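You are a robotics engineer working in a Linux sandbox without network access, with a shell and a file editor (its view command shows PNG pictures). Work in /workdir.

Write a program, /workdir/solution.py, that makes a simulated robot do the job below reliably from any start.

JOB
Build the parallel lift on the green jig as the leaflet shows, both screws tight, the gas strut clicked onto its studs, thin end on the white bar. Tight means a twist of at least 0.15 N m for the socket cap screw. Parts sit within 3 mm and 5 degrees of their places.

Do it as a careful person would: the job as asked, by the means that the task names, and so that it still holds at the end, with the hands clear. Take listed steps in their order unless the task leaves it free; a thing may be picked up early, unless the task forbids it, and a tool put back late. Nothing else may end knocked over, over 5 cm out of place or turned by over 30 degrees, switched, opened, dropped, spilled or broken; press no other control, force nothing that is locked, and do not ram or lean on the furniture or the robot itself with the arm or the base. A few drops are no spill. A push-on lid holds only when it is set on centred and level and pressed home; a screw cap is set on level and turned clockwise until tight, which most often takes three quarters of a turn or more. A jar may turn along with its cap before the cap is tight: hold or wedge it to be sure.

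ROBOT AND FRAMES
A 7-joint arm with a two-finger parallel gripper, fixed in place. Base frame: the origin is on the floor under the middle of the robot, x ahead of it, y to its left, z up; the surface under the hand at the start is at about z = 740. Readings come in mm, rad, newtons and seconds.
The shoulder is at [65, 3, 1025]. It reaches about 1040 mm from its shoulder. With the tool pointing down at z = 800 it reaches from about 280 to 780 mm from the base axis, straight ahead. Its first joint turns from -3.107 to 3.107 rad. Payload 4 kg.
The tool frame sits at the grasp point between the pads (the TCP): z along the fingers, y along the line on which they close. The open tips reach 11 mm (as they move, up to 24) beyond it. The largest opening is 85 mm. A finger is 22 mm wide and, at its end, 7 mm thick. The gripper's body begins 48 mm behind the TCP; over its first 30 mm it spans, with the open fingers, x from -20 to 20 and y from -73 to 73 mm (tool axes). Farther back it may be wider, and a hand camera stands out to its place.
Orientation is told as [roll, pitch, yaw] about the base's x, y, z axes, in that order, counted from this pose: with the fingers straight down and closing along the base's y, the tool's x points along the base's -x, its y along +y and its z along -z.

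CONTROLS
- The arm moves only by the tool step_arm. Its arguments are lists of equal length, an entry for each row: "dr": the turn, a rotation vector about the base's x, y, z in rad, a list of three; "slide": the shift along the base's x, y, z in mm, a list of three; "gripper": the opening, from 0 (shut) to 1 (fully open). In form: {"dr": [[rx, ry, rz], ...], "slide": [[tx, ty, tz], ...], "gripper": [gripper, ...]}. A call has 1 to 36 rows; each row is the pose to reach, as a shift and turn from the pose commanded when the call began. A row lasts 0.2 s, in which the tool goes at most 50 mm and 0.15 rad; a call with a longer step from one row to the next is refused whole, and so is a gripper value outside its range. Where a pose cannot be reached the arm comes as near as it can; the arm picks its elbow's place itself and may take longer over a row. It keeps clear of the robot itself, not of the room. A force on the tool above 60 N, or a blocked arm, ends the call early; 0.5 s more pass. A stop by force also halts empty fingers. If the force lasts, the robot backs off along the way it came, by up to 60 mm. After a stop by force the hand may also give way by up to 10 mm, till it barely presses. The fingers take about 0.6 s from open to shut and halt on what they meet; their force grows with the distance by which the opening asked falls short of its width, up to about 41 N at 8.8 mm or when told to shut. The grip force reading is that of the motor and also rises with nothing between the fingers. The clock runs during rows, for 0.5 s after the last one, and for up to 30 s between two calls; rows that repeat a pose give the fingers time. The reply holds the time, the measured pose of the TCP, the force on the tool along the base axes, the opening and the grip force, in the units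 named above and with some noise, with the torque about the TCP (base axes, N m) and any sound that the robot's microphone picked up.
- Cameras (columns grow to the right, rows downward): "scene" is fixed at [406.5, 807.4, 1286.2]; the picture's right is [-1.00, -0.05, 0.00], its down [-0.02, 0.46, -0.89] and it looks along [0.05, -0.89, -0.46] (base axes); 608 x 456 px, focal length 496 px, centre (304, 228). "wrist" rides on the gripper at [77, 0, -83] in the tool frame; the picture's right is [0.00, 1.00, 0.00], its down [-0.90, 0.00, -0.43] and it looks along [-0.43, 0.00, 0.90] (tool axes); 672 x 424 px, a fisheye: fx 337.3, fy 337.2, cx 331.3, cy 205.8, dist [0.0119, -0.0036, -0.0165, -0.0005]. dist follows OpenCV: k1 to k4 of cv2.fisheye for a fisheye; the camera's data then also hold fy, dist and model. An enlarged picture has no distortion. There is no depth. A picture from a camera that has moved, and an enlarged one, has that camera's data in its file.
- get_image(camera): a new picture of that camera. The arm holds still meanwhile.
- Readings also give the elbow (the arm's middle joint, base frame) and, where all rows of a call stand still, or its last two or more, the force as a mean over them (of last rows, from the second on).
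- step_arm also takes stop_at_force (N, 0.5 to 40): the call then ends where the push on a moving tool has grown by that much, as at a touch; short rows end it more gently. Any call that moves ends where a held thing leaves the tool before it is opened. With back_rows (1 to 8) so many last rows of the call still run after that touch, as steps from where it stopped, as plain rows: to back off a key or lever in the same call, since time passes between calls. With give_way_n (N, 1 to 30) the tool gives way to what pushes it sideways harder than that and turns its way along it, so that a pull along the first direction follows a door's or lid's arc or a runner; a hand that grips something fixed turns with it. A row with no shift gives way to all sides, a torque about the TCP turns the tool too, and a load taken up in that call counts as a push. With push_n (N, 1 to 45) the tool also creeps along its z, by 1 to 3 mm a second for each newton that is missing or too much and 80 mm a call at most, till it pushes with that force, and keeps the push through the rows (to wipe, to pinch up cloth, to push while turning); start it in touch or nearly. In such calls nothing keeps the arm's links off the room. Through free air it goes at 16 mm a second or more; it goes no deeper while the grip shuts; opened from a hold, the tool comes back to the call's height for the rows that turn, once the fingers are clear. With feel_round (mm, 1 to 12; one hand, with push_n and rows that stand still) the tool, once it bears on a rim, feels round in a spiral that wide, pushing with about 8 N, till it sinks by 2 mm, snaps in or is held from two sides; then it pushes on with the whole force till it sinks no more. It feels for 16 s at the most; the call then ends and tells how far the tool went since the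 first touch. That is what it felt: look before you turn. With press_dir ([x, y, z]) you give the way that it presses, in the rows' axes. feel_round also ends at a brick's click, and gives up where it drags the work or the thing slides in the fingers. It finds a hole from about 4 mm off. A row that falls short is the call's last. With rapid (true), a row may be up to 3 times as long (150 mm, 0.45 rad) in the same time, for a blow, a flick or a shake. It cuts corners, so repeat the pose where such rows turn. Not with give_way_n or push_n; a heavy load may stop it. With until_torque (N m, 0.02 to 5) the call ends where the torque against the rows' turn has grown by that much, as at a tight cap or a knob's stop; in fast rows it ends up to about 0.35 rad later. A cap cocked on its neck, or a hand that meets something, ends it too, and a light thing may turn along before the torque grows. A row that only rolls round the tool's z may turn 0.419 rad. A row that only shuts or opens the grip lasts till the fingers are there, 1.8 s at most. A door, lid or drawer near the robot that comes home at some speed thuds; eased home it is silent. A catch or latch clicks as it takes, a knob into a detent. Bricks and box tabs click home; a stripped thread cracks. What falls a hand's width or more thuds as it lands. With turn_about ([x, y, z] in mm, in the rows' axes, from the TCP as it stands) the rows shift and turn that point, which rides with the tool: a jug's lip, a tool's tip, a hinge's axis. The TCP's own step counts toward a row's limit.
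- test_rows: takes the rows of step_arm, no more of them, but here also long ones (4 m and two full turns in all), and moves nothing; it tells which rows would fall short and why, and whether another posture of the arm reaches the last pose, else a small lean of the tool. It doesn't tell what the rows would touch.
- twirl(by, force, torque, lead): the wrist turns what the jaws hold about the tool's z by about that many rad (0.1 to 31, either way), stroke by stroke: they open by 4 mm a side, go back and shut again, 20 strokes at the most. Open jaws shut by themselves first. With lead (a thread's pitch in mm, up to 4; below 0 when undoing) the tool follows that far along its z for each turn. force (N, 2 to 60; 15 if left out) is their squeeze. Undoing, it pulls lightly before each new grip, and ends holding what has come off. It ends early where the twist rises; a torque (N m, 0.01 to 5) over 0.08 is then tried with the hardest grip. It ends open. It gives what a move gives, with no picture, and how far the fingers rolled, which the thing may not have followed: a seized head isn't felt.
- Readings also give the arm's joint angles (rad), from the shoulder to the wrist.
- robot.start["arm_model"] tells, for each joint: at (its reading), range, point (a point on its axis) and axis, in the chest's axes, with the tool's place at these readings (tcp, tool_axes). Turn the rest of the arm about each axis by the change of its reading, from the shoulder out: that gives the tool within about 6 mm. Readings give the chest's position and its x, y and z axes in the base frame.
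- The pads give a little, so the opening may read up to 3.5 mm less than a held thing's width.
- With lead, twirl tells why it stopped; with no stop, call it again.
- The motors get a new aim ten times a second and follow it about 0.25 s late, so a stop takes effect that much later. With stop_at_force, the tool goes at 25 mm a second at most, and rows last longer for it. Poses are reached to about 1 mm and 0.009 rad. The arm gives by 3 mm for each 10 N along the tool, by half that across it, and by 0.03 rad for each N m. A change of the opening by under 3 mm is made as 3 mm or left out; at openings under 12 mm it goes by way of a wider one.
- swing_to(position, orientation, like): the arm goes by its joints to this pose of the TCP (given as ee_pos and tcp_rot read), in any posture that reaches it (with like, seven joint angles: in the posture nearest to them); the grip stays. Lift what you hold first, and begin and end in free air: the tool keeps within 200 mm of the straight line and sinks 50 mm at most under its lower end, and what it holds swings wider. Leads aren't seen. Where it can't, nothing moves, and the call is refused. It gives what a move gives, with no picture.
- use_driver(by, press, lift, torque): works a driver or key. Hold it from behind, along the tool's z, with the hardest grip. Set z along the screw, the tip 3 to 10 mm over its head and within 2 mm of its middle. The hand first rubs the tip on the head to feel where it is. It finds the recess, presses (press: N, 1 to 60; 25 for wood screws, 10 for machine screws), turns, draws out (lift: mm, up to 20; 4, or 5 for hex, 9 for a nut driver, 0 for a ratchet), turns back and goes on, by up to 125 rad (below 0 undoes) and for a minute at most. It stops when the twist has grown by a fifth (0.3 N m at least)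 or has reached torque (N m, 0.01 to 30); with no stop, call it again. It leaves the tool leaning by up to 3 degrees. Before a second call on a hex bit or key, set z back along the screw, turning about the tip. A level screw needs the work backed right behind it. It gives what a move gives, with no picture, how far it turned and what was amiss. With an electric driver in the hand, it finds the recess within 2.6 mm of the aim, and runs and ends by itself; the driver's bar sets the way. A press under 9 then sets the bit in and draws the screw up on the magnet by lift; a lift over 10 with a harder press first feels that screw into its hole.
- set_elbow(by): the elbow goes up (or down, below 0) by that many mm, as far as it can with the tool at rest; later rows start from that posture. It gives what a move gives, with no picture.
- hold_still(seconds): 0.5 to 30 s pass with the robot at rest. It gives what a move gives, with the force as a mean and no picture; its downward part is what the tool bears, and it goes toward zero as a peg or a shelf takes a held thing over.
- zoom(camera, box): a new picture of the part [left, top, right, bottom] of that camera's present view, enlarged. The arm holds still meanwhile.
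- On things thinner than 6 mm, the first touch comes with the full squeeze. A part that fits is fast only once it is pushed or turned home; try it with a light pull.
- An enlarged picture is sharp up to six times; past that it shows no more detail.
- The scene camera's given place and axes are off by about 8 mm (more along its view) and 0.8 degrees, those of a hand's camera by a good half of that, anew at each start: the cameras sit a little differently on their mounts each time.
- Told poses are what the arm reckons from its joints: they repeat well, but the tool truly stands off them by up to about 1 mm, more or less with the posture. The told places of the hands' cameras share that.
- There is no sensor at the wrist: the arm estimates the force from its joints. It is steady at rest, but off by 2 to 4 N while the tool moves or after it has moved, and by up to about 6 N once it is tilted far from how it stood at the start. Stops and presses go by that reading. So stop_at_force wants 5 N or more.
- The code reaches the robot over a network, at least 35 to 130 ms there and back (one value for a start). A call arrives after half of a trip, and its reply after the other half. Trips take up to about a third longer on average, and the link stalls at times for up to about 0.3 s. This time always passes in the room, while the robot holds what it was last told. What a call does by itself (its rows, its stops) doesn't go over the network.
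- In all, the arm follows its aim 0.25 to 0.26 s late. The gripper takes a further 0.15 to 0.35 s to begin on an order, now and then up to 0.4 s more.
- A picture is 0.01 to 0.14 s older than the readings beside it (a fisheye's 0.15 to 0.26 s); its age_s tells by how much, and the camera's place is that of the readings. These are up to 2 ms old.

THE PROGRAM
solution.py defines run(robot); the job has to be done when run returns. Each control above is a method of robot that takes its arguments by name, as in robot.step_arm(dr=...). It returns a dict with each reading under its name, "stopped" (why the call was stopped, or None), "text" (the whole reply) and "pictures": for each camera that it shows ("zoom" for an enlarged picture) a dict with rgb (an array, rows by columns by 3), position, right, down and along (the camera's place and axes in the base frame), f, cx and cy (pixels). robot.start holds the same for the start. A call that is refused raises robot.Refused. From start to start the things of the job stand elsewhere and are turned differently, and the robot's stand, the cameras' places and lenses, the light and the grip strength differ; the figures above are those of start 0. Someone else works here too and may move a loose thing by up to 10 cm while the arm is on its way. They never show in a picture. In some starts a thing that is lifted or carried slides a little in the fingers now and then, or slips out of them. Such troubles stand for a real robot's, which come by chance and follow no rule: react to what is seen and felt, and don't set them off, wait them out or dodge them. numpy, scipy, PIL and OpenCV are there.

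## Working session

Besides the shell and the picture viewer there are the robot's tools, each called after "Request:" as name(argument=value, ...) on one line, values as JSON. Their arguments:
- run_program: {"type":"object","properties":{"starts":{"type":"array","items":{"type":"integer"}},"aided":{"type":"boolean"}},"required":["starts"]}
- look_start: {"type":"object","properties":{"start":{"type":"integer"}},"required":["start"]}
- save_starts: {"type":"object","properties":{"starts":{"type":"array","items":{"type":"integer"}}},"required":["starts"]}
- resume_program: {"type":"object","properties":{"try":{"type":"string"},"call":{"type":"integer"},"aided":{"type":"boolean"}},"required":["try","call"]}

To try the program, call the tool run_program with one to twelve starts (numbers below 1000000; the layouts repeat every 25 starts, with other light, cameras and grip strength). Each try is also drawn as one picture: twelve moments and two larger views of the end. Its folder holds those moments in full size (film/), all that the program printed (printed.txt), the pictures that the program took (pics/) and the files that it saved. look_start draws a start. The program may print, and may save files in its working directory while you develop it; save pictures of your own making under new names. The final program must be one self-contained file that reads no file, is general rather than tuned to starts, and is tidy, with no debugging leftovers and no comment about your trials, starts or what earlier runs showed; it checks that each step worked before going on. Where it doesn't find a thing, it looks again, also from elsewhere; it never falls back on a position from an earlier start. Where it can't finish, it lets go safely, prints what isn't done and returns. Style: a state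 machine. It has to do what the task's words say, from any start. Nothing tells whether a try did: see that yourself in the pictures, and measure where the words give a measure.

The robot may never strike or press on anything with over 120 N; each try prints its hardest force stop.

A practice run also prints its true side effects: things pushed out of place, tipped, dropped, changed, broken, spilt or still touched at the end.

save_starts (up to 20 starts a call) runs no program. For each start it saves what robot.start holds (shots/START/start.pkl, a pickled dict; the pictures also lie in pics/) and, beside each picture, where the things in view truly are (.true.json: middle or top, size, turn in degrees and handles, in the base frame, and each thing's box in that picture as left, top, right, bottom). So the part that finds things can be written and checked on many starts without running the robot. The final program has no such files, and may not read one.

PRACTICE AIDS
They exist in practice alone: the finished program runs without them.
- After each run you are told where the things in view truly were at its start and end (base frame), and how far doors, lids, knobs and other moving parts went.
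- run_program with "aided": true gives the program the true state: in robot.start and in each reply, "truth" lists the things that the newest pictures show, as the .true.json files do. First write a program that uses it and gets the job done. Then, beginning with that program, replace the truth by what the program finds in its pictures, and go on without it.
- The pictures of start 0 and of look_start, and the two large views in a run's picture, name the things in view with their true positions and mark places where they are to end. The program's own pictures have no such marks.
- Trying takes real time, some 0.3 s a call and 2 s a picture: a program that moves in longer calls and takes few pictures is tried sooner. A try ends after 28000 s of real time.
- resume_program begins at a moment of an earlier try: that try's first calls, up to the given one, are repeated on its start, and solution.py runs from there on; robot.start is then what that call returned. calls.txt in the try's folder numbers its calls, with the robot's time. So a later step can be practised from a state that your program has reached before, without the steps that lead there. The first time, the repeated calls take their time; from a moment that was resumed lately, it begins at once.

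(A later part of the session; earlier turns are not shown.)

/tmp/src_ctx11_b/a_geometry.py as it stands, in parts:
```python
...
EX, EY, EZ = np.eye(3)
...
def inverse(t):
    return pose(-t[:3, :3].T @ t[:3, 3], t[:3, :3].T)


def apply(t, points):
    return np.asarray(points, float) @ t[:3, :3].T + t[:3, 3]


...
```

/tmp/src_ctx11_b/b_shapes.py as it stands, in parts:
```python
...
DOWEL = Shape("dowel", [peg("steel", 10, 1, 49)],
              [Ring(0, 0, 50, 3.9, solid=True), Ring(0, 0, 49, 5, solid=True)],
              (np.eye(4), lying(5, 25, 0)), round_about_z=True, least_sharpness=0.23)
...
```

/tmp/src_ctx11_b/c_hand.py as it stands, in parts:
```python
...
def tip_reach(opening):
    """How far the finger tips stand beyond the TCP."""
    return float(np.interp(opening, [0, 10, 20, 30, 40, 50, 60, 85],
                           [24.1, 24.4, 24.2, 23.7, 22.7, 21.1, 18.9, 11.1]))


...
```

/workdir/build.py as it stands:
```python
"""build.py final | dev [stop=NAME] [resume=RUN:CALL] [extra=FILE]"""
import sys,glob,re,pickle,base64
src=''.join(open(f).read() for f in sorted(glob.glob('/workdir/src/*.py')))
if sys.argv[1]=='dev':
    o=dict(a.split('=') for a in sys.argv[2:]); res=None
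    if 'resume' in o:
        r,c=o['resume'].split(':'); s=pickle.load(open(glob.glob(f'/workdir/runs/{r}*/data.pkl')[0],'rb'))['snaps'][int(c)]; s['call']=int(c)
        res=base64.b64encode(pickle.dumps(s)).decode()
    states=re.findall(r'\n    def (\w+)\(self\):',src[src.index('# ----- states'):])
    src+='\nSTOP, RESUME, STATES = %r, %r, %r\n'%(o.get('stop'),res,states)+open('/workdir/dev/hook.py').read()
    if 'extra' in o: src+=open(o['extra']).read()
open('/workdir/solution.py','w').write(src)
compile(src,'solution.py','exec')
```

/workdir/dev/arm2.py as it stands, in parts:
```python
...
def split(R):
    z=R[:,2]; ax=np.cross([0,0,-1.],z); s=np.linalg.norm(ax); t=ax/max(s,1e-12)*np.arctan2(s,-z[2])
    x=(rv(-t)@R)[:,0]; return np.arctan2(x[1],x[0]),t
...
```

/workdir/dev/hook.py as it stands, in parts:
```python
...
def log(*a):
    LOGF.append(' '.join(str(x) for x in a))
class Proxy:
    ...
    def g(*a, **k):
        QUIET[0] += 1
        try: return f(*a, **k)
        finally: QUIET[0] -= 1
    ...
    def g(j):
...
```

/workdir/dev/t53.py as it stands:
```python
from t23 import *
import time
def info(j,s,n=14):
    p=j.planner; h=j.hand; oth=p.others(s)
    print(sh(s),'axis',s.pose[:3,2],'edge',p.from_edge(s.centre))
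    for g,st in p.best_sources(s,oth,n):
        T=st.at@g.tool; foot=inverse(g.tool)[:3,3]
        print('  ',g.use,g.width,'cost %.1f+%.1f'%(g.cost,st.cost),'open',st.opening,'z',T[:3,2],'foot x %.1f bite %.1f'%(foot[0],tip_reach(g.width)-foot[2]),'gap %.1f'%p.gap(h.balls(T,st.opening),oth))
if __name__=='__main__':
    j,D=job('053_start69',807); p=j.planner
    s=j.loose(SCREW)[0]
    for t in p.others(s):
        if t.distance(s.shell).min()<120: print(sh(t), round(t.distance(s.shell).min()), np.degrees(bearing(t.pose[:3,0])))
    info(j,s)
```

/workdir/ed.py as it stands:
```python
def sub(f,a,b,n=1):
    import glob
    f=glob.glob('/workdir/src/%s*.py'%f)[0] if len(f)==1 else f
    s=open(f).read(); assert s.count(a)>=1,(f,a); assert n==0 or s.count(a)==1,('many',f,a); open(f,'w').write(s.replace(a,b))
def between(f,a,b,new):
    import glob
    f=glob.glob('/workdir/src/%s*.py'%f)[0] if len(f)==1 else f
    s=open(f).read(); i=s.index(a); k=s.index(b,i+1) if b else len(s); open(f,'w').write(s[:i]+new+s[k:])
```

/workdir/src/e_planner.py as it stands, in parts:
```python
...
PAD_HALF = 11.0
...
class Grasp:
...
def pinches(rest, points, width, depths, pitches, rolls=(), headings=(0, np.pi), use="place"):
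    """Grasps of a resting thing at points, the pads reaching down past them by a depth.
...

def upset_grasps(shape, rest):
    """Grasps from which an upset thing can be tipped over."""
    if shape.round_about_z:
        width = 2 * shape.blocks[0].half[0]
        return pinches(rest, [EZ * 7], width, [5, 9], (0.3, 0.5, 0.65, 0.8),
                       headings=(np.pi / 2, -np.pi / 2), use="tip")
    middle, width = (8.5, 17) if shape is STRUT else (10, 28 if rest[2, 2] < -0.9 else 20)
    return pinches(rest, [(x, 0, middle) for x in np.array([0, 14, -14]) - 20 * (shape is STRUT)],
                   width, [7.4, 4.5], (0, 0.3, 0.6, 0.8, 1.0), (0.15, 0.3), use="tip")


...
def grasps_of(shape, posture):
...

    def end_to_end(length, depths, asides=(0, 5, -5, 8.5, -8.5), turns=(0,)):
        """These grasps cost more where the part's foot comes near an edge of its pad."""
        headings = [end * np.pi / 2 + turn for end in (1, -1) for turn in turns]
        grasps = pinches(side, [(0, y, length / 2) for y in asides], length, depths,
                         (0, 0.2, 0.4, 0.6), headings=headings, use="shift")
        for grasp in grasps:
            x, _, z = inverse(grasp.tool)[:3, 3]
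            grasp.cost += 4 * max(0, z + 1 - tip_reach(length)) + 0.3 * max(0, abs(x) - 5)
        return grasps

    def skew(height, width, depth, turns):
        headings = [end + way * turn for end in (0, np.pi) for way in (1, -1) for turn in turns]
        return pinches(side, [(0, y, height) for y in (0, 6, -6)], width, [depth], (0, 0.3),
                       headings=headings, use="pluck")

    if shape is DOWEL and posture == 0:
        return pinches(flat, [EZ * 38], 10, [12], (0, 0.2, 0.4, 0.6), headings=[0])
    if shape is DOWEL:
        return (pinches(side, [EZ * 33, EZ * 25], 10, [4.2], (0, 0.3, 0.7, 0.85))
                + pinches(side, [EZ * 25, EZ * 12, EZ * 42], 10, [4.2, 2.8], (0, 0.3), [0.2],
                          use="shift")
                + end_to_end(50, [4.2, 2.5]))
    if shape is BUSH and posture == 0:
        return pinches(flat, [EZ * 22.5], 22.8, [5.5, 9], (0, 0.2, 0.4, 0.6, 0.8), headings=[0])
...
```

```bash
cd /workdir; cat > dev/t55.py <<'EOF'
import glob,re,sys
for f in sorted(glob.glob('/workdir/runs/%s*/log.txt'%sys.argv[1])):
    L=open(f).read().split('\n'); t=None; print(f[14:-8])
    for i,l in enumerate(L):
        if 'TEST' in l: t=l.strip()[5:]
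        if l.startswith('== take'):
            k=next((k for k in range(i+1,len(L)) if L[k].startswith(('== choose','== survey'))),len(L))
            e=next((k for k in range(i+1,len(L)) if L[k][:2] in('==','!!')),len(L))
            ws=[re.search(r' w ([\d.]+)',x)[1] for x in L[i:e] if 'step_arm' in x]
            H=[re.search(r'in tool (\[.*?\]).*tilt (\d+) belief',x).groups() for x in L[i:k] if 'HELD' in x]
            print('  ',t,'w',ws[-2:],H[:1],[x[3:11]+x[-75:-50] for x in L[i:k] if x.startswith('!!')])
EOF
python dev/t55.py 058
```

```text
058_start144
   pluck skew 44 pitch 0.30 head [ 0.86  4.27 23.16] foot [-15.6   20.26  21.66] cost 5.8 w ['13.2', '13.2'] [('[-1.79 -9.52 -1.05]', '82')] ['lay_downthe held thing left the t']
   pluck skew 29 pitch 0.30 head [-0.32  5.21 22.79] foot [-20.19  16.51  20.24] cost 5.8 w ['13.6', '13.2'] [('[-0.86 -7.37  0.29]', '80')] []
   pluck skew 44 pitch 0.30 head [ 0.86  4.27 23.16] foot [-15.6   20.26  21.66] cost 5.8 w ['14.4', '14.4'] [('[-11.96  -5.08  -2.16]', '80')] []
   shift skew 81 pitch 0.00 head [-0.    8.9  19.46] foot [  0.   -13.84  22.89] cost 1.9 w ['28.4', '28.4'] [('[-0.89 -0.83  0.62]', '82')] []
   pluck skew 29 pitch 0.30 head [ 6.02 -5.21 21.03] foot [25.89  6.09 18.48] cost 6.1 w ['12.8', '12.8'] [('[-1.07  1.23  0.27]', '83')] []
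   pluck skew 29 pitch 0.00 head [-0.   0.  19.7] foot [ 19.74 -11.3   23.14] cost 5.0 w ['13.2', '13.2'] [('[-1.11  3.95 -0.57]', '79')] []
   pluck skew 15 pitch 0.00 head [-1.54  5.8  19.7 ] foot [20.43 11.64 23.14] cost 5.2 w ['13.2', '13.2'] [('[-1.22 -7.83 -0.67]', '80')] []
   shift skew 81 pitch 0.00 head [ 5.   -8.9  17.66] foot [ 5.   13.84 21.09] cost 1.4 w ['28.8', '28.8'] [('[-0.62  0.07 -0.4 ]', '82')] []
   pluck skew 29 pitch 0.30 head [-0.32 -5.21 22.79] foot [-20.19 -16.51  20.24] cost 5.6 w ['12.8', '12.8'] [('[0.03 9.18 0.04]', '81')] []
   pluck skew 29 pitch 0.30 head [-3.17 -0.   21.91] foot [-23.04  11.3   19.36] cost 5.4 w ['14.8', '14.8'] [('[-1.2   0.16  0.1 ]', '81')] []
   pluck skew 15 pitch 0.30 head [-1.7   5.8  22.37] foot [-23.71  11.64  19.16] cost 5.8 w ['12.8', '12.8'] [('[-0.21 -6.53 -1.7 ]', '94')] []
   shift skew 79 pitch 0.40 head [-9.09 -9.67 17.94] foot [-12.93  12.91  20.04] cost 3.9 w ['28.8', '28.8'] [('[1.15 0.85 0.39]', '83')] ['lay_downthe held thing left the t']
   pluck skew 44 pitch 0.30 head [-7.2  -4.27 20.66] foot [  7.23 -20.26  28.73] cost 5.8 w ['8.0', '8.0'] [('[-3.26  1.25  3.87]', '83')] []
058_start169
   pluck skew 44 pitch 0.30 head [ 0.86  4.27 23.16] foot [-15.6   20.26  21.66] cost 5.8 w ['12.9', '12.9'] [('[-3.41 -9.52 -2.12]', '95')] []
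   pluck skew 15 pitch 0.00 head [-1.54  5.8  19.7 ] foot [-23.52  -0.05  23.14] cost 5.4 w ['12.9', '12.9'] [('[-1.07 -3.96  0.31]', '81')] []
   pluck skew 44 pitch 0.30 head [ 0.86  4.27 23.16] foot [-15.6   20.26  21.66] cost 5.8 w ['12.2', '12.2'] [('[-3.72 -9.33 -0.74]', '86')] []
   shift skew 81 pitch 0.00 head [ 5.    8.9  17.66] foot [  5.   -13.84  21.09] cost 1.2 w ['28.9', '28.9'] [('[ 0.13 -0.17 -0.11]', '81')] []
   pluck skew 29 pitch 0.30 head [ 6.02 -5.21 21.03] foot [25.89  6.09 18.48] cost 6.1 w ['12.9', '12.9'] [('[-1.44  1.27  1.06]', '86')] []
   pluck skew 29 pitch 0.00 head [-0.   0.  19.7] foot [ 19.74 -11.3   23.14] cost 5.0 w ['12.9', '12.9'] [('[-0.11  3.73 -0.21]', '80')] []
   pluck skew 15 pitch 0.00 head [-1.54  5.8  19.7 ] foot [20.43 11.64 23.14] cost 5.2 w ['12.9', '12.9'] [('[-1.   -7.92  0.3 ]', '81')] []
   shift skew 81 pitch 0.00 head [ 5.   -8.9  17.66] foot [ 5.   13.84 21.09] cost 1.4 w ['28.9', '28.9'] [('[-0.1  -0.15  0.11]', '82')] []
   pluck skew 29 pitch 0.30 head [-0.32 -5.21 22.79] foot [-20.19 -16.51  20.24] cost 5.6 w ['13.6', '13.3'] [('[-2.4   7.95  0.61]', '79')] []
   pluck skew 29 pitch 0.30 head [-3.17 -0.   21.91] foot [-23.04  11.3   19.36] cost 5.4 w ['14.3', '14.3'] [('[-0.63 -0.75  0.13]', '80')] []
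   pluck skew 15 pitch 0.30 head [-1.7   5.8  22.37] foot [-23.71  11.64  19.16] cost 5.8 w ['12.2', '12.2'] [('[ 1.   -6.45 -0.23]', '94')] []
   shift skew 79 pitch 0.40 head [-9.09 -9.67 17.94] foot [-12.93  12.91  20.04] cost 3.9 w ['8.2', '41.5'] [] ['take Tro!!']
   pluck skew 29 pitch 0.30 head [ 6.02 -5.21 21.03] foot [25.89  6.09 18.48] cost 6.1 w ['14.3', '14.3'] [('[-1.3   4.2   0.21]', '80')] []
058_start194
   pluck skew 44 pitch 0.30 head [ 0.86  4.27 23.16] foot [-15.6   20.26  21.66] cost 5.8 w ['12.9', '12.9'] [('[ -3.06 -11.66  -1.21]', '85')] []
   pluck skew 15 pitch 0.00 head [-1.54  5.8  19.7 ] foot [-23.52  -0.05  23.14] cost 5.4 w ['13.3', '13.3'] [('[-2.2  -2.38  0.35]', '80')] []
   pluck skew 44 pitch 0.30 head [ 0.86  4.27 23.16] foot [-15.6   20.26  21.66] cost 5.8 w ['13.3', '13.3'] [('[  0.18 -10.51  -0.84]', '79')] []
   shift skew 81 pitch 0.00 head [-0.    8.9  19.46] foot [  0.   -13.84  22.89] cost 1.9 w ['28.5', '28.5'] [('[-0.61 -0.39 -0.05]', '82')] []
   pluck skew 29 pitch 0.30 head [ 6.02 -5.21 21.03] foot [25.89  6.09 18.48] cost 6.1 w ['12.9', '12.9'] [('[ 1.55  1.   -0.93]', '88')] []
   pluck skew 44 pitch 0.30 head [ 3.17  0.   21.91] foot [-11.26 -15.99  29.97] cost 5.7 w ['8.1', '8.1'] [('[ 2.29 -3.86  2.25]', '86')] []
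   pluck skew 29 pitch 0.00 head [-2.98  5.21 19.7 ] foot [-22.72  -6.09  23.14] cost 5.4 w ['13.3', '13.3'] [('[-1.27 -0.23 -0.06]', '80')] []
   shift skew 81 pitch 0.00 head [ 5.   -8.9  17.66] foot [ 5.   13.84 21.09] cost 1.4 w ['28.9', '28.9'] [('[0.71 0.18 0.54]', '82')] []
   pluck skew 29 pitch 0.30 head [-0.32 -5.21 22.79] foot [-20.19 -16.51  20.24] cost 5.6 w ['13.3', '13.3'] [('[-0.18  8.29 -1.27]', '96')] ['lay_downthe held thing left the t']
   pluck skew 29 pitch 0.30 head [ 0.32 -5.21 22.79] foot [-17.51   6.09  31.91] cost 5.9 w ['0.0', '34.0'] [] ['take Tro!!']
   shift skew 81 pitch 0.00 head [-0.   -8.9  19.46] foot [ 0.   13.84 22.89] cost 1.9 w ['28.5', '28.5'] [('[-1.12  0.13  0.15]', '81')] []
   pluck skew 29 pitch 0.00 head [ 2.98 -5.21 19.7 ] foot [22.72  6.09 23.14] cost 5.4 w ['12.9', '12.9'] [('[ 1.67 -0.06 -0.37]', '81')] []
```

```bash
cd /workdir; python - <<'EOF'
from ed import *
between('e','''    def end_to_end(length, depths''','''    if shape is DOWEL and posture == 0:''','''    def end_to_end(length, depths, asides=(0, 5, -5, 8.5, -8.5), turns=(0,)):
        headings = [end * np.pi / 2 + turn for end in (1, -1) for turn in turns]
        return rated(pinches(side, [(0, y, length / 2) for y in asides], length, depths,
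                             (0, 0.2, 0.4, 0.6), headings=headings, use="shift"), np.zeros(3), 1)

    def skew(height, width, depth, turns):
        headings = [end + way * turn for end in (0, np.pi) for way in (1, -1) for turn in turns]
        return rated(pinches(side, [(0, y, height) for y in (0, 6, -6)], width, [depth],
                             (0, 0.15, 0.3), headings=headings, use="pluck"), EZ * height, 3)

''')
sub('e','''def upset_grasps(''','''def rated(grasps, point, bite):
    """The grasps whose pads cover a point of the thing; each costs more near a pad's edge."""
    kept = []
    for grasp in grasps:
        x, _, z = apply(inverse(grasp.tool), point)
        grasp.cost += 4 * max(0, z + bite - tip_reach(grasp.width)) + 0.3 * max(0, abs(x) - 5)
        if abs(x) < PAD_HALF - 1.5:
            kept.append(grasp)
    return kept


def upset_grasps(''')
sub('/workdir/dev/t53.py',"'gap %.1f'%","'head',apply(inverse(g.tool),EZ*23),'gap %.1f'%")
EOF
cd dev; python t53.py | sed -n 5,12p; (timeout 500 python t54.py screw 6 any & timeout 500 python t54.py screw 1.5 par; wait)
```

```text
   shift 28 cost 5.6+1.8 open 33.0 z [ 0.16 -0.11 -0.98] foot x 2.8 bite -0.0 head [ 6.14 -8.   21.01] gap 2.7
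   pluck 20 cost 5.4+2.2 open 25.0 z [-0. -0. -1.] foot x -16.8 bite 1.1 head [ 2.98  5.21 19.7 ] gap 2.0
   pluck 20 cost 5.4+2.3 open 25.0 z [-0. -0. -1.] foot x 16.8 bite 1.1 head [-2.98 -5.21 19.7 ] gap 2.0
   pluck 20 cost 5.5+2.4 open 34 z [ 0.15  0.01 -0.99] foot x 18.0 bite 2.1 head [ 1.51  0.   21.08] gap 1.0
   pluck 20 cost 7.9+0.7 open 34 z [ 0.15  0.01 -0.99] foot x 13.8 bite 1.5 head [-2.66 -4.27 21.71] gap 5.6
   pluck 20 cost 6.9+2.5 open 25.0 z [ 0.14  0.05 -0.99] foot x -18.6 bite 2.2 head [ 1.44  5.21 21.53] gap 1.6
   shift 28 cost 5.9+4.0 open 33.0 z [ 0.16 -0.11 -0.98] foot x -2.8 bite -0.0 head [-6.14  8.   21.01] gap 2.7
   pluck 20 cost 7.2+2.7 open 25.0 z [ 0.14  0.05 -0.99] foot x 18.6 bite 2.2 head [-1.44 -5.21 21.53] gap 1.6
['screw', '6', 'any'] {'shift 28': 26, 'place 13': 31, 'pluck 20': 6, 'NONE': 1, 'shift 7.8': 20, 'shift 28 marginal': 4, 'nudge': 12} 113s
['screw', '1.5', 'par'] {'shift 28': 73, 'NONE': 3, 'shift 28 marginal': 5, 'nudge': 13, 'pluck 20': 4, 'place 13': 2} 174s
```

```bash
cd /workdir; python - <<'EOF'
from ed import *
sub('e','''        return rated(pinches(side, [(0, y, length / 2) for y in asides], length, depths,
                             (0, 0.2, 0.4, 0.6), headings=headings, use="shift"), np.zeros(3), 1)
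''','''        return rated(pinches(side, [(0, y, length / 2) for y in asides], length, depths,
                             (0, 0.2, 0.4, 0.6), headings=headings, use="shift"), np.zeros(3), 1.4)
''')
EOF
cd dev; python t53.py | sed -n 5,8p; timeout 300 python t46.py 056_start130 056_start112 053_start69 053_start47 2>&1 | cut -c1-160; cd ..; python build.py final; awk 'length>100' solution.py | wc -l; cp solution.py /tmp/final_v4.py; cp -r src /tmp/src_ctx11_c
```

```text
   pluck 20 cost 5.4+2.2 open 25.0 z [-0. -0. -1.] foot x -16.8 bite 1.1 head [ 2.98  5.21 19.7 ] gap 2.0
   pluck 20 cost 5.4+2.3 open 25.0 z [-0. -0. -1.] foot x 16.8 bite 1.1 head [-2.98 -5.21 19.7 ] gap 2.0
   pluck 20 cost 5.5+2.4 open 34 z [ 0.15  0.01 -0.99] foot x 18.0 bite 2.1 head [ 1.51  0.   21.08] gap 1.0
   pluck 20 cost 7.9+0.7 open 34 z [ 0.15  0.01 -0.99] foot x 13.8 bite 1.5 head [-2.66 -4.27 21.71] gap 5.6
start130 1 r574 place 0.0+0.1+4.0 p 0.00 l 1.42 h 5.5 q [ 1.3  1.3  1.5 -2.7] look k0 turn 0.00 ray 0.64 st 3 12s
start130 2 r545 0.4+2.4+4.5 p 0.12 l 1.30 h 5.5 q [ 1.5 -1.2  1.4  2.7] look k0 turn 0.00 ray 0.72 st 3 4s
start112 1 r624 0.0+0.4+3.9 p 0.00 l 1.42 h 5.5 q [ 1.3  1.4  1.5 -2.6] look k0 turn 0.00 ray 0.63 st 3 4s
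start112 2 r612 0.9+1.2+3.9 p 0.19 l 1.30 h 5.5 q [ 1.1  1.2  1.6 -2.5] look k0 turn 0.00 ray 0.71 st 3 3s
start69 1 r635 place 0.0+0.4+4.2 p 0.00 l 1.42 h 5.5 q [ 0.8  1.3  1.7 -2.3] look k0 turn 0.00 ray 0.64 st 3 11s
start69 2 r561 pluck 0.4+0.3+4.8 p 0.12 l 1.30 h 5.5 q [ 1.7 -1.5  1.3  2.8] look k0 turn 0.00 ray 0.71 st 3 6s
start47 1 r528 0.0+0.6+4.2 p 0.00 l 1.42 h 5.5 q [ 1.4  1.2  1.6 -2.7] look k0 turn 0.00 ray 0.64 st 3 4s
start47 2 r480 shift 0.4+0.4+5.0 p 0.12 l 1.30 h 5.5 q [ 1.3  0.9  1.7 -2.6] look k0 turn 0.00 ray 0.72 st 3 6s
0
```

```bash
cd /workdir; diff solution.py /tmp/final_v4.py && echo same; wc -l solution.py
```

```text
same
2397 solution.py
```

Request:
run_program(starts=[120,121,122,123,124,219])

```text
start 120: the program ran to its end; ended at 1458 s after 868 calls; force stops 0; side effects: none; picture: runs/059_start120/film.png
truly, at the start (base frame, mm): ground pivot dowel middle [335.0, 485.0, 769.0], turned -92.0 degrees; flanged bush middle [272.0, 492.0, 753.0], turned -129.0 degrees; ground pivot dowel middle [334.0, 435.0, 769.0], turned -92.0 degrees; flanged bush middle [581.0, 296.0, 753.0], turned -119.0 degrees; ground pivot dowel middle [333.0, 385.0, 769.0], turned -92.0 degrees; flanged bush middle [265.0, 594.0, 753.0], turned 71.0 degrees; ground pivot dowel middle [331.0, 336.0, 769.0], turned -92.0 degrees; flanged bush middle [371.0, 595.0, 753.0], turned -152.0 degrees; plain lift bar middle [321.0, 75.0, 750.0], turned 112.0 degrees; studded lift bar middle [503.0, 438.0, 760.0], turned -88.0 degrees; lift side plate middle [412.0, -220.0, 760.0], turned 4.0 degrees; lift side plate middle [484.0, -216.0, 760.0], turned 4.0 degrees; socket cap screw middle [667.0, -174.0, 745.0], turned 21.0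 degrees; socket cap screw middle [435.0, -88.0, 745.0], turned -99.0 degrees; short gas strut middle [751.0, -213.0, 749.0], turned -55.0 degrees; side plate rest middle [448.0, -218.0, 748.0], turned -86.0 degrees
truly, at the end (base frame, mm): ground pivot dowel middle [488.0, 224.0, 773.0], turned -137.0 degrees; ground pivot dowel middle [412.0, -25.0, 773.0], turned -159.0 degrees; ground pivot dowel middle [502.0, -24.0, 773.0], turned -138.0 degrees; ground pivot dowel middle [578.0, 224.0, 773.0], turned -123.0 degrees; plain lift bar middle [450.0, 100.0, 770.0], turned -107.0 degrees; studded lift bar middle [540.0, 100.0, 780.0], turned -107.0 degrees; lift side plate middle [533.0, 224.0, 790.0], turned 90.0 degrees; lift side plate middle [457.0, -25.0, 790.0], turned 90.0 degrees; socket cap screw middle [533.0, 224.0, 788.0], turned 110.0 degrees; socket cap screw middle [457.0, -24.0, 788.0], turned -80.0 degrees; short gas strut middle [518.0, 105.0, 800.0], turned -90.0 degrees; lift leaflet middle [788.0, 159.0, 873.0], turned -100.0 degrees; side plate rest middle [448.0, -218.0, 748.0], turned -86.0 degrees; pin and bush board middle [362.0, 409.0, 747.0], turned -92.0 degrees
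The lift is built.

start 121: the program ran to its end; ended at 1343 s after 801 calls; force stops 0; side effects: none; picture: runs/059_start121/film.png
truly, at the start (base frame, mm): ground pivot dowel middle [386.0, 393.0, 769.0], turned -93.0 degrees; flanged bush middle [434.0, 152.0, 753.0], turned 91.0 degrees; ground pivot dowel middle [384.0, 343.0, 769.0], turned -93.0 degrees; flanged bush middle [504.0, 174.0, 753.0], turned 58.0 degrees; ground pivot dowel middle [381.0, 293.0, 769.0], turned -93.0 degrees; flanged bush middle [344.0, 305.0, 753.0], turned -4.0 degrees; ground pivot dowel middle [379.0, 243.0, 769.0], turned -93.0 degrees; flanged bush middle [309.0, 218.0, 753.0], turned -39.0 degrees; plain lift bar middle [352.0, -63.0, 750.0], turned -89.0 degrees; studded lift bar middle [626.0, 319.0, 760.0], turned -110.0 degrees; lift side plate middle [483.0, -389.0, 760.0], turned 4.0 degrees; lift side plate middle [555.0, -384.0, 760.0], turned 4.0 degrees; socket cap screw middle [640.0, -285.0, 745.0], turned 91.0 degrees; socket cap screw middle [405.0, -234.0, 745.0], turned -114.0 degrees; short gas strut middle [727.0, -414.0, 749.0], turned -50.0 degrees; pin and bush board middle [411.0, 317.0, 747.0], turned -93.0 degrees
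truly, at the end (base frame, mm): ground pivot dowel middle [552.0, -174.0, 773.0], turned -160.0 degrees; ground pivot dowel middle [628.0, 75.0, 773.0], turned -144.0 degrees; ground pivot dowel middle [538.0, 75.0, 773.0], turned -138.0 degrees; ground pivot dowel middle [462.0, -174.0, 773.0], turned -159.0 degrees; plain lift bar middle [500.0, -50.0, 770.0], turned 73.0 degrees; studded lift bar middle [589.0, -50.0, 780.0], turned -107.0 degrees; lift side plate middle [583.0, 75.0, 790.0], turned 90.0 degrees; lift side plate middle [506.0, -174.0, 790.0], turned 90.0 degrees; socket cap screw middle [583.0, 74.0, 788.0], turned 89.0 degrees; socket cap screw middle [507.0, -174.0, 788.0], turned 48.0 degrees; short gas strut middle [568.0, -45.0, 800.0], turned -90.0 degrees; lift leaflet middle [843.0, -53.0, 873.0], turned -87.0 degrees
The lift is built.

start 122: the program ran to its end; ended at 1476 s after 853 calls; force stops 0; side effects: none; picture: runs/059_start122/film.png
truly, at the start (base frame, mm): ground pivot dowel middle [387.0, 370.0, 769.0], turned -90.0 degrees; flanged bush middle [627.0, 195.0, 753.0], turned -91.0 degrees; ground pivot dowel middle [387.0, 320.0, 769.0], turned -90.0 degrees; flanged bush middle [473.0, 150.0, 753.0], turned -44.0 degrees; ground pivot dowel middle [387.0, 270.0, 769.0], turned -90.0 degrees; flanged bush middle [397.0, 133.0, 753.0], turned -119.0 degrees; ground pivot dowel middle [387.0, 220.0, 769.0], turned -90.0 degrees; flanged bush middle [329.0, 258.0, 753.0], turned 122.0 degrees; plain lift bar middle [378.0, -63.0, 750.0], turned -89.0 degrees; studded lift bar middle [628.0, 360.0, 760.0], turned -117.0 degrees; lift side plate middle [480.0, -374.0, 760.0], turned 0.0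 degrees; lift side plate middle [552.0, -374.0, 760.0], turned 0.0 degrees; socket cap screw middle [623.0, -404.0, 745.0], turned -47.0 degrees; socket cap screw middle [447.0, -240.0, 745.0], turned -93.0 degrees; short gas strut middle [755.0, -344.0, 749.0], turned -45.0 degrees; pin and bush board middle [415.0, 295.0, 747.0], turned -90.0 degrees
truly, at the end (base frame, mm): ground pivot dowel middle [538.0, 74.0, 773.0], turned -136.0 degrees; ground pivot dowel middle [628.0, 74.0, 773.0], turned -123.0 degrees; ground pivot dowel middle [552.0, -174.0, 773.0], turned -158.0 degrees; ground pivot dowel middle [462.0, -174.0, 773.0], turned -158.0 degrees; plain lift bar middle [500.0, -50.0, 770.0], turned 73.0 degrees; studded lift bar middle [590.0, -50.0, 780.0], turned -107.0 degrees; lift side plate middle [584.0, 74.0, 790.0], turned 90.0 degrees; lift side plate middle [508.0, -174.0, 790.0], turned 90.0 degrees; socket cap screw middle [583.0, 74.0, 788.0], turned 91.0 degrees; socket cap screw middle [507.0, -174.0, 788.0], turned 46.0 degrees; short gas strut middle [568.0, -45.0, 800.0], turned -90.0 degrees; lift leaflet middle [847.0, -27.0, 873.0], turned -81.0 degrees; side plate rest middle [517.0, -374.0, 748.0], turned -90.0 degrees
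take: the plain bar has been moved
The lift is built.

start 123: the program ran to its end; ended at 1583 s after 930 calls; force stops 0; side effects: none; picture: runs/059_start123/film.png
truly, at the start (base frame, mm): ground pivot dowel middle [434.0, 275.0, 769.0], turned -92.0 degrees; flanged bush middle [477.0, 369.0, 753.0], turned 42.0 degrees; ground pivot dowel middle [433.0, 225.0, 769.0], turned -92.0 degrees; flanged bush middle [545.0, 157.0, 753.0], turned 177.0 degrees; ground pivot dowel middle [431.0, 175.0, 769.0], turned -92.0 degrees; flanged bush middle [386.0, 58.0, 753.0], turned 18.0 degrees; ground pivot dowel middle [429.0, 125.0, 769.0], turned -92.0 degrees; flanged bush middle [538.0, 43.0, 753.0], turned -37.0 degrees; plain lift bar middle [411.0, -176.0, 750.0], turned -90.0 degrees; studded lift bar middle [631.0, 327.0, 760.0], turned -71.0 degrees; lift side plate middle [619.0, -444.0, 760.0], turned 16.0 degrees; lift side plate middle [688.0, -424.0, 760.0], turned 16.0 degrees; socket cap screw middle [479.0, -457.0, 745.0], turned 170.0 degrees; socket cap screw middle [452.0, -286.0, 745.0], turned -167.0 degrees; short gas strut middle [795.0, -491.0, 749.0], turned 81.0 degrees; pin and bush board middle [460.0, 199.0, 747.0], turned -92.0 degrees
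truly, at the end (base frame, mm): ground pivot dowel middle [602.0, -274.0, 773.0], turned -160.0 degrees; ground pivot dowel middle [512.0, -275.0, 773.0], turned -138.0 degrees; ground pivot dowel middle [678.0, -26.0, 773.0], turned -115.0 degrees; ground pivot dowel middle [588.0, -26.0, 773.0], turned -115.0 degrees; plain lift bar middle [550.0, -150.0, 770.0], turned -107.0 degrees; studded lift bar middle [639.0, -150.0, 780.0], turned -107.0 degrees; lift side plate middle [633.0, -26.0, 790.0], turned 91.0 degrees; lift side plate middle [556.0, -274.0, 790.0], turned 90.0 degrees; socket cap screw middle [633.0, -26.0, 788.0], turned 81.0 degrees; socket cap screw middle [557.0, -274.0, 788.0], turned -161.0 degrees; short gas strut middle [618.0, -145.0, 800.0], turned -90.0 degrees; pin and bush board middle [459.0, 199.0, 747.0], turned -92.0 degrees; lift leaflet middle [839.0, -34.0, 873.0], turned -94.0 degrees
take: the plain bar has been moved
The lift is built.

start 124: the program ran to its end; ended at 1668 s after 943 calls; force stops 0; side effects: none; picture: runs/059_start124/film.png
truly, at the start (base frame, mm): ground pivot dowel middle [487.0, 320.0, 769.0], turned -90.0 degrees; flanged bush middle [556.0, 438.0, 753.0], turned 177.0 degrees; ground pivot dowel middle [487.0, 270.0, 769.0], turned -90.0 degrees; flanged bush middle [420.0, 170.0, 753.0], turned 69.0 degrees; ground pivot dowel middle [487.0, 220.0, 769.0], turned -90.0 degrees; flanged bush middle [631.0, 180.0, 753.0], turned 154.0 degrees; ground pivot dowel middle [487.0, 170.0, 769.0], turned -90.0 degrees; flanged bush middle [649.0, 446.0, 753.0], turned -165.0 degrees; plain lift bar middle [480.0, -58.0, 750.0], turned -91.0 degrees; studded lift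 bar middle [715.0, 244.0, 760.0], turned -97.0 degrees; lift side plate middle [596.0, -391.0, 760.0], turned -9.0 degrees; lift side plate middle [667.0, -402.0, 760.0], turned -9.0 degrees; socket cap screw middle [476.0, -241.0, 745.0], turned 130.0 degrees; socket cap screw middle [424.0, -194.0, 745.0], turned -144.0 degrees; short gas strut middle [855.0, -396.0, 749.0], turned -25.0 degrees; t-handle hex key middle [501.0, -436.0, 795.0], turned -87.0 degrees
truly, at the end (base frame, mm): ground pivot dowel middle [562.0, -225.0, 773.0], turned 34.0 degrees; ground pivot dowel middle [652.0, -224.0, 773.0], turned 158.0 degrees; ground pivot dowel middle [638.0, 24.0, 773.0], turned -113.0 degrees; ground pivot dowel middle [728.0, 24.0, 773.0], turned -113.0 degrees; plain lift bar middle [600.0, -100.0, 770.0], turned 73.0 degrees; studded lift bar middle [690.0, -100.0, 780.0], turned -107.0 degrees; lift side plate middle [682.0, 24.0, 790.0], turned 90.0 degrees; lift side plate middle [607.0, -225.0, 790.0], turned 90.0 degrees; socket cap screw middle [683.0, 24.0, 788.0], turned 121.0 degrees; socket cap screw middle [607.0, -224.0, 788.0], turned 47.0 degrees; short gas strut middle [668.0, -95.0, 800.0], turned -90.0 degrees; t-handle hex key middle [501.0, -436.0, 795.0], turned -87.0 degrees; screw and key board middle [498.0, -386.0, 751.0], turned -87.0 degrees; pin and bush board middle [514.0, 245.0, 747.0], turned -90.0 degrees
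aim: the arm did not get where it was sent (stopped in row 8: the held thing left the tool; the commanded pose is now the measured one)
aim: the arm did not get where it was sent (stopped in row 9: the held thing left the tool; the commanded pose is now the measured one)
The lift is built.

start 219: the program ran to its end; ended at 1454 s after 885 calls; force stops 0; side effects: none; picture: runs/059_start219/film.png
truly, at the start (base frame, mm): ground pivot dowel middle [487.0, 420.0, 769.0], turned -90.0 degrees; flanged bush middle [644.0, 349.0, 753.0], turned 41.0 degrees; ground pivot dowel middle [487.0, 370.0, 769.0], turned -90.0 degrees; flanged bush middle [659.0, 538.0, 753.0], turned -26.0 degrees; ground pivot dowel middle [487.0, 320.0, 769.0], turned -90.0 degrees; flanged bush middle [566.0, 564.0, 753.0], turned -117.0 degrees; ground pivot dowel middle [487.0, 270.0, 769.0], turned -90.0 degrees; flanged bush middle [416.0, 380.0, 753.0], turned -147.0 degrees; plain lift bar middle [469.0, 17.0, 750.0], turned -88.0 degrees; studded lift bar middle [618.0, 205.0, 760.0], turned 3.0 degrees; lift side plate middle [571.0, -285.0, 760.0], turned -1.0 degrees; lift side plate middle [643.0, -287.0, 760.0], turned -1.0 degrees; socket cap screw middle [483.0, -171.0, 745.0], turned -77.0 degrees; socket cap screw middle [428.0, -378.0, 745.0], turned 150.0 degrees; short gas strut middle [729.0, -284.0, 749.0], turned -63.0 degrees; pin and bush board middle [515.0, 345.0, 747.0], turned -90.0 degrees
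truly, at the end (base frame, mm): ground pivot dowel middle [728.0, 124.0, 773.0], turned -135.0 degrees; ground pivot dowel middle [638.0, 124.0, 773.0], turned -112.0 degrees; ground pivot dowel middle [652.0, -125.0, 773.0], turned -157.0 degrees; ground pivot dowel middle [562.0, -125.0, 773.0], turned -135.0 degrees; plain lift bar middle [600.0, 0.0, 770.0], turned -107.0 degrees; studded lift bar middle [689.0, 0.0, 780.0], turned -107.0 degrees; lift side plate middle [682.0, 124.0, 790.0], turned 90.0 degrees; lift side plate middle [607.0, -125.0, 790.0], turned 90.0 degrees; socket cap screw middle [683.0, 124.0, 788.0], turned 91.0 degrees; socket cap screw middle [607.0, -124.0, 788.0], turned -163.0 degrees; short gas strut middle [668.0, 5.0, 800.0], turned -90.0 degrees; side plate rest middle [607.0, -286.0, 748.0], turned -91.0 degrees
The lift is built.
```

View /workdir/runs/059_start124/film.png

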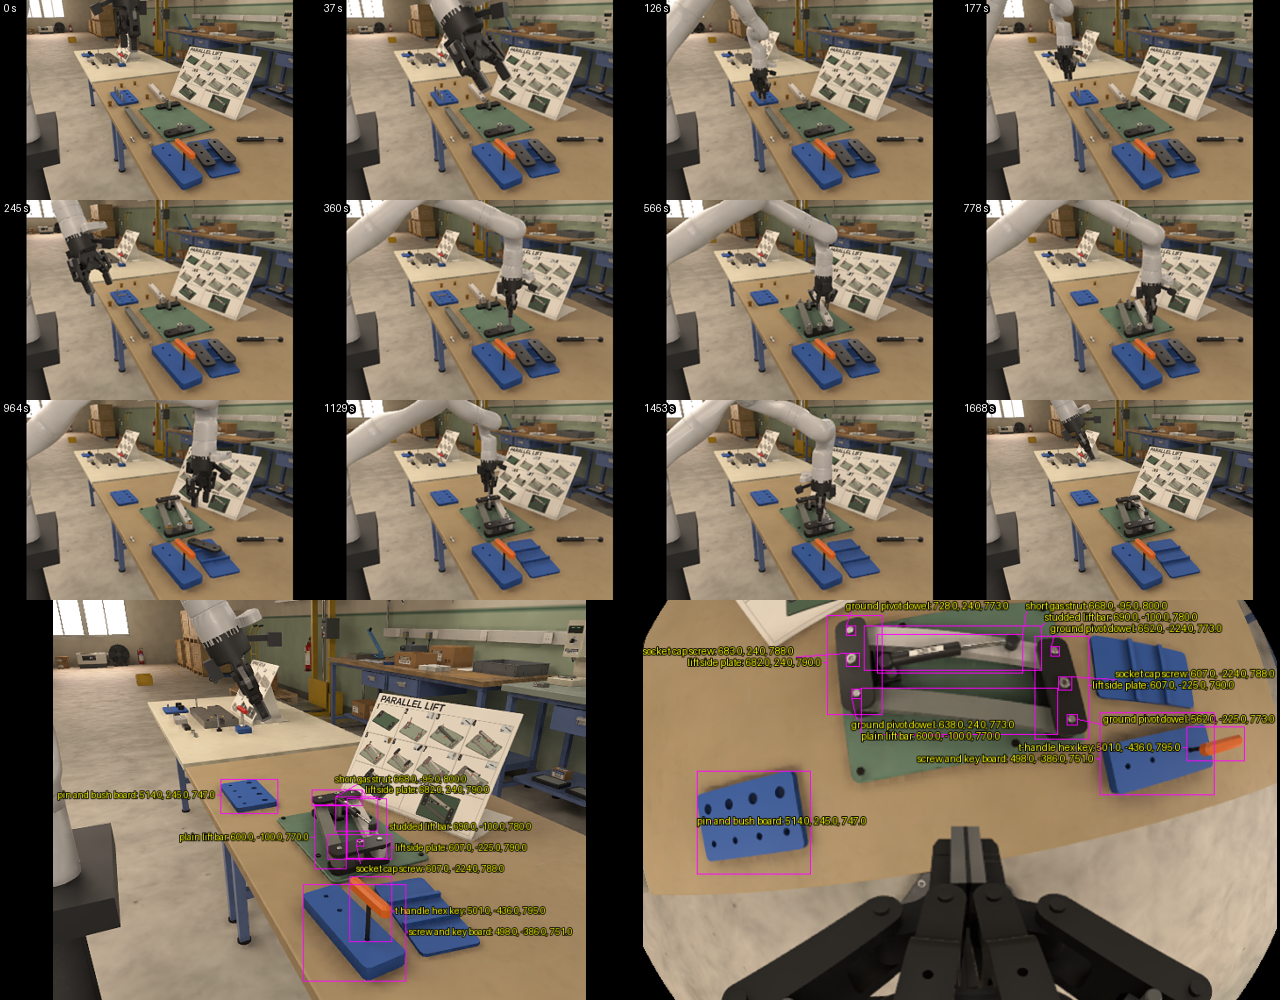

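```bash
cd /workdir; diff solution.py /tmp/final_v4.py && echo same; for d in runs/059_*; do echo == $d; ls $d; cat $d/printed.txt | tail -5; grep -ciE "left the tool" $d/calls.txt; done
```

```text
same
== runs/059_start120
calls.txt
film
film.png
pics
printed.txt
solution.py
The lift is built.
0
== runs/059_start121
calls.txt
film
film.png
pics
printed.txt
solution.py
The lift is built.
0
== runs/059_start122
calls.txt
film
film.png
pics
printed.txt
solution.py
take: the plain bar has been moved
The lift is built.
0
== runs/059_start123
calls.txt
film
film.png
pics
printed.txt
solution.py
take: the plain bar has been moved
The lift is built.
0
== runs/059_start124
calls.txt
film
film.png
pics
printed.txt
solution.py
aim: the arm did not get where it was sent (stopped in row 8: the held thing left the tool; the commanded pose is now the measured one)
aim: the arm did not get where it was sent (stopped in row 9: the held thing left the tool; the commanded pose is now the measured one)
The lift is built.
0
== runs/059_start219
calls.txt
film
film.png
pics
printed.txt
solution.py
The lift is built.
0
```

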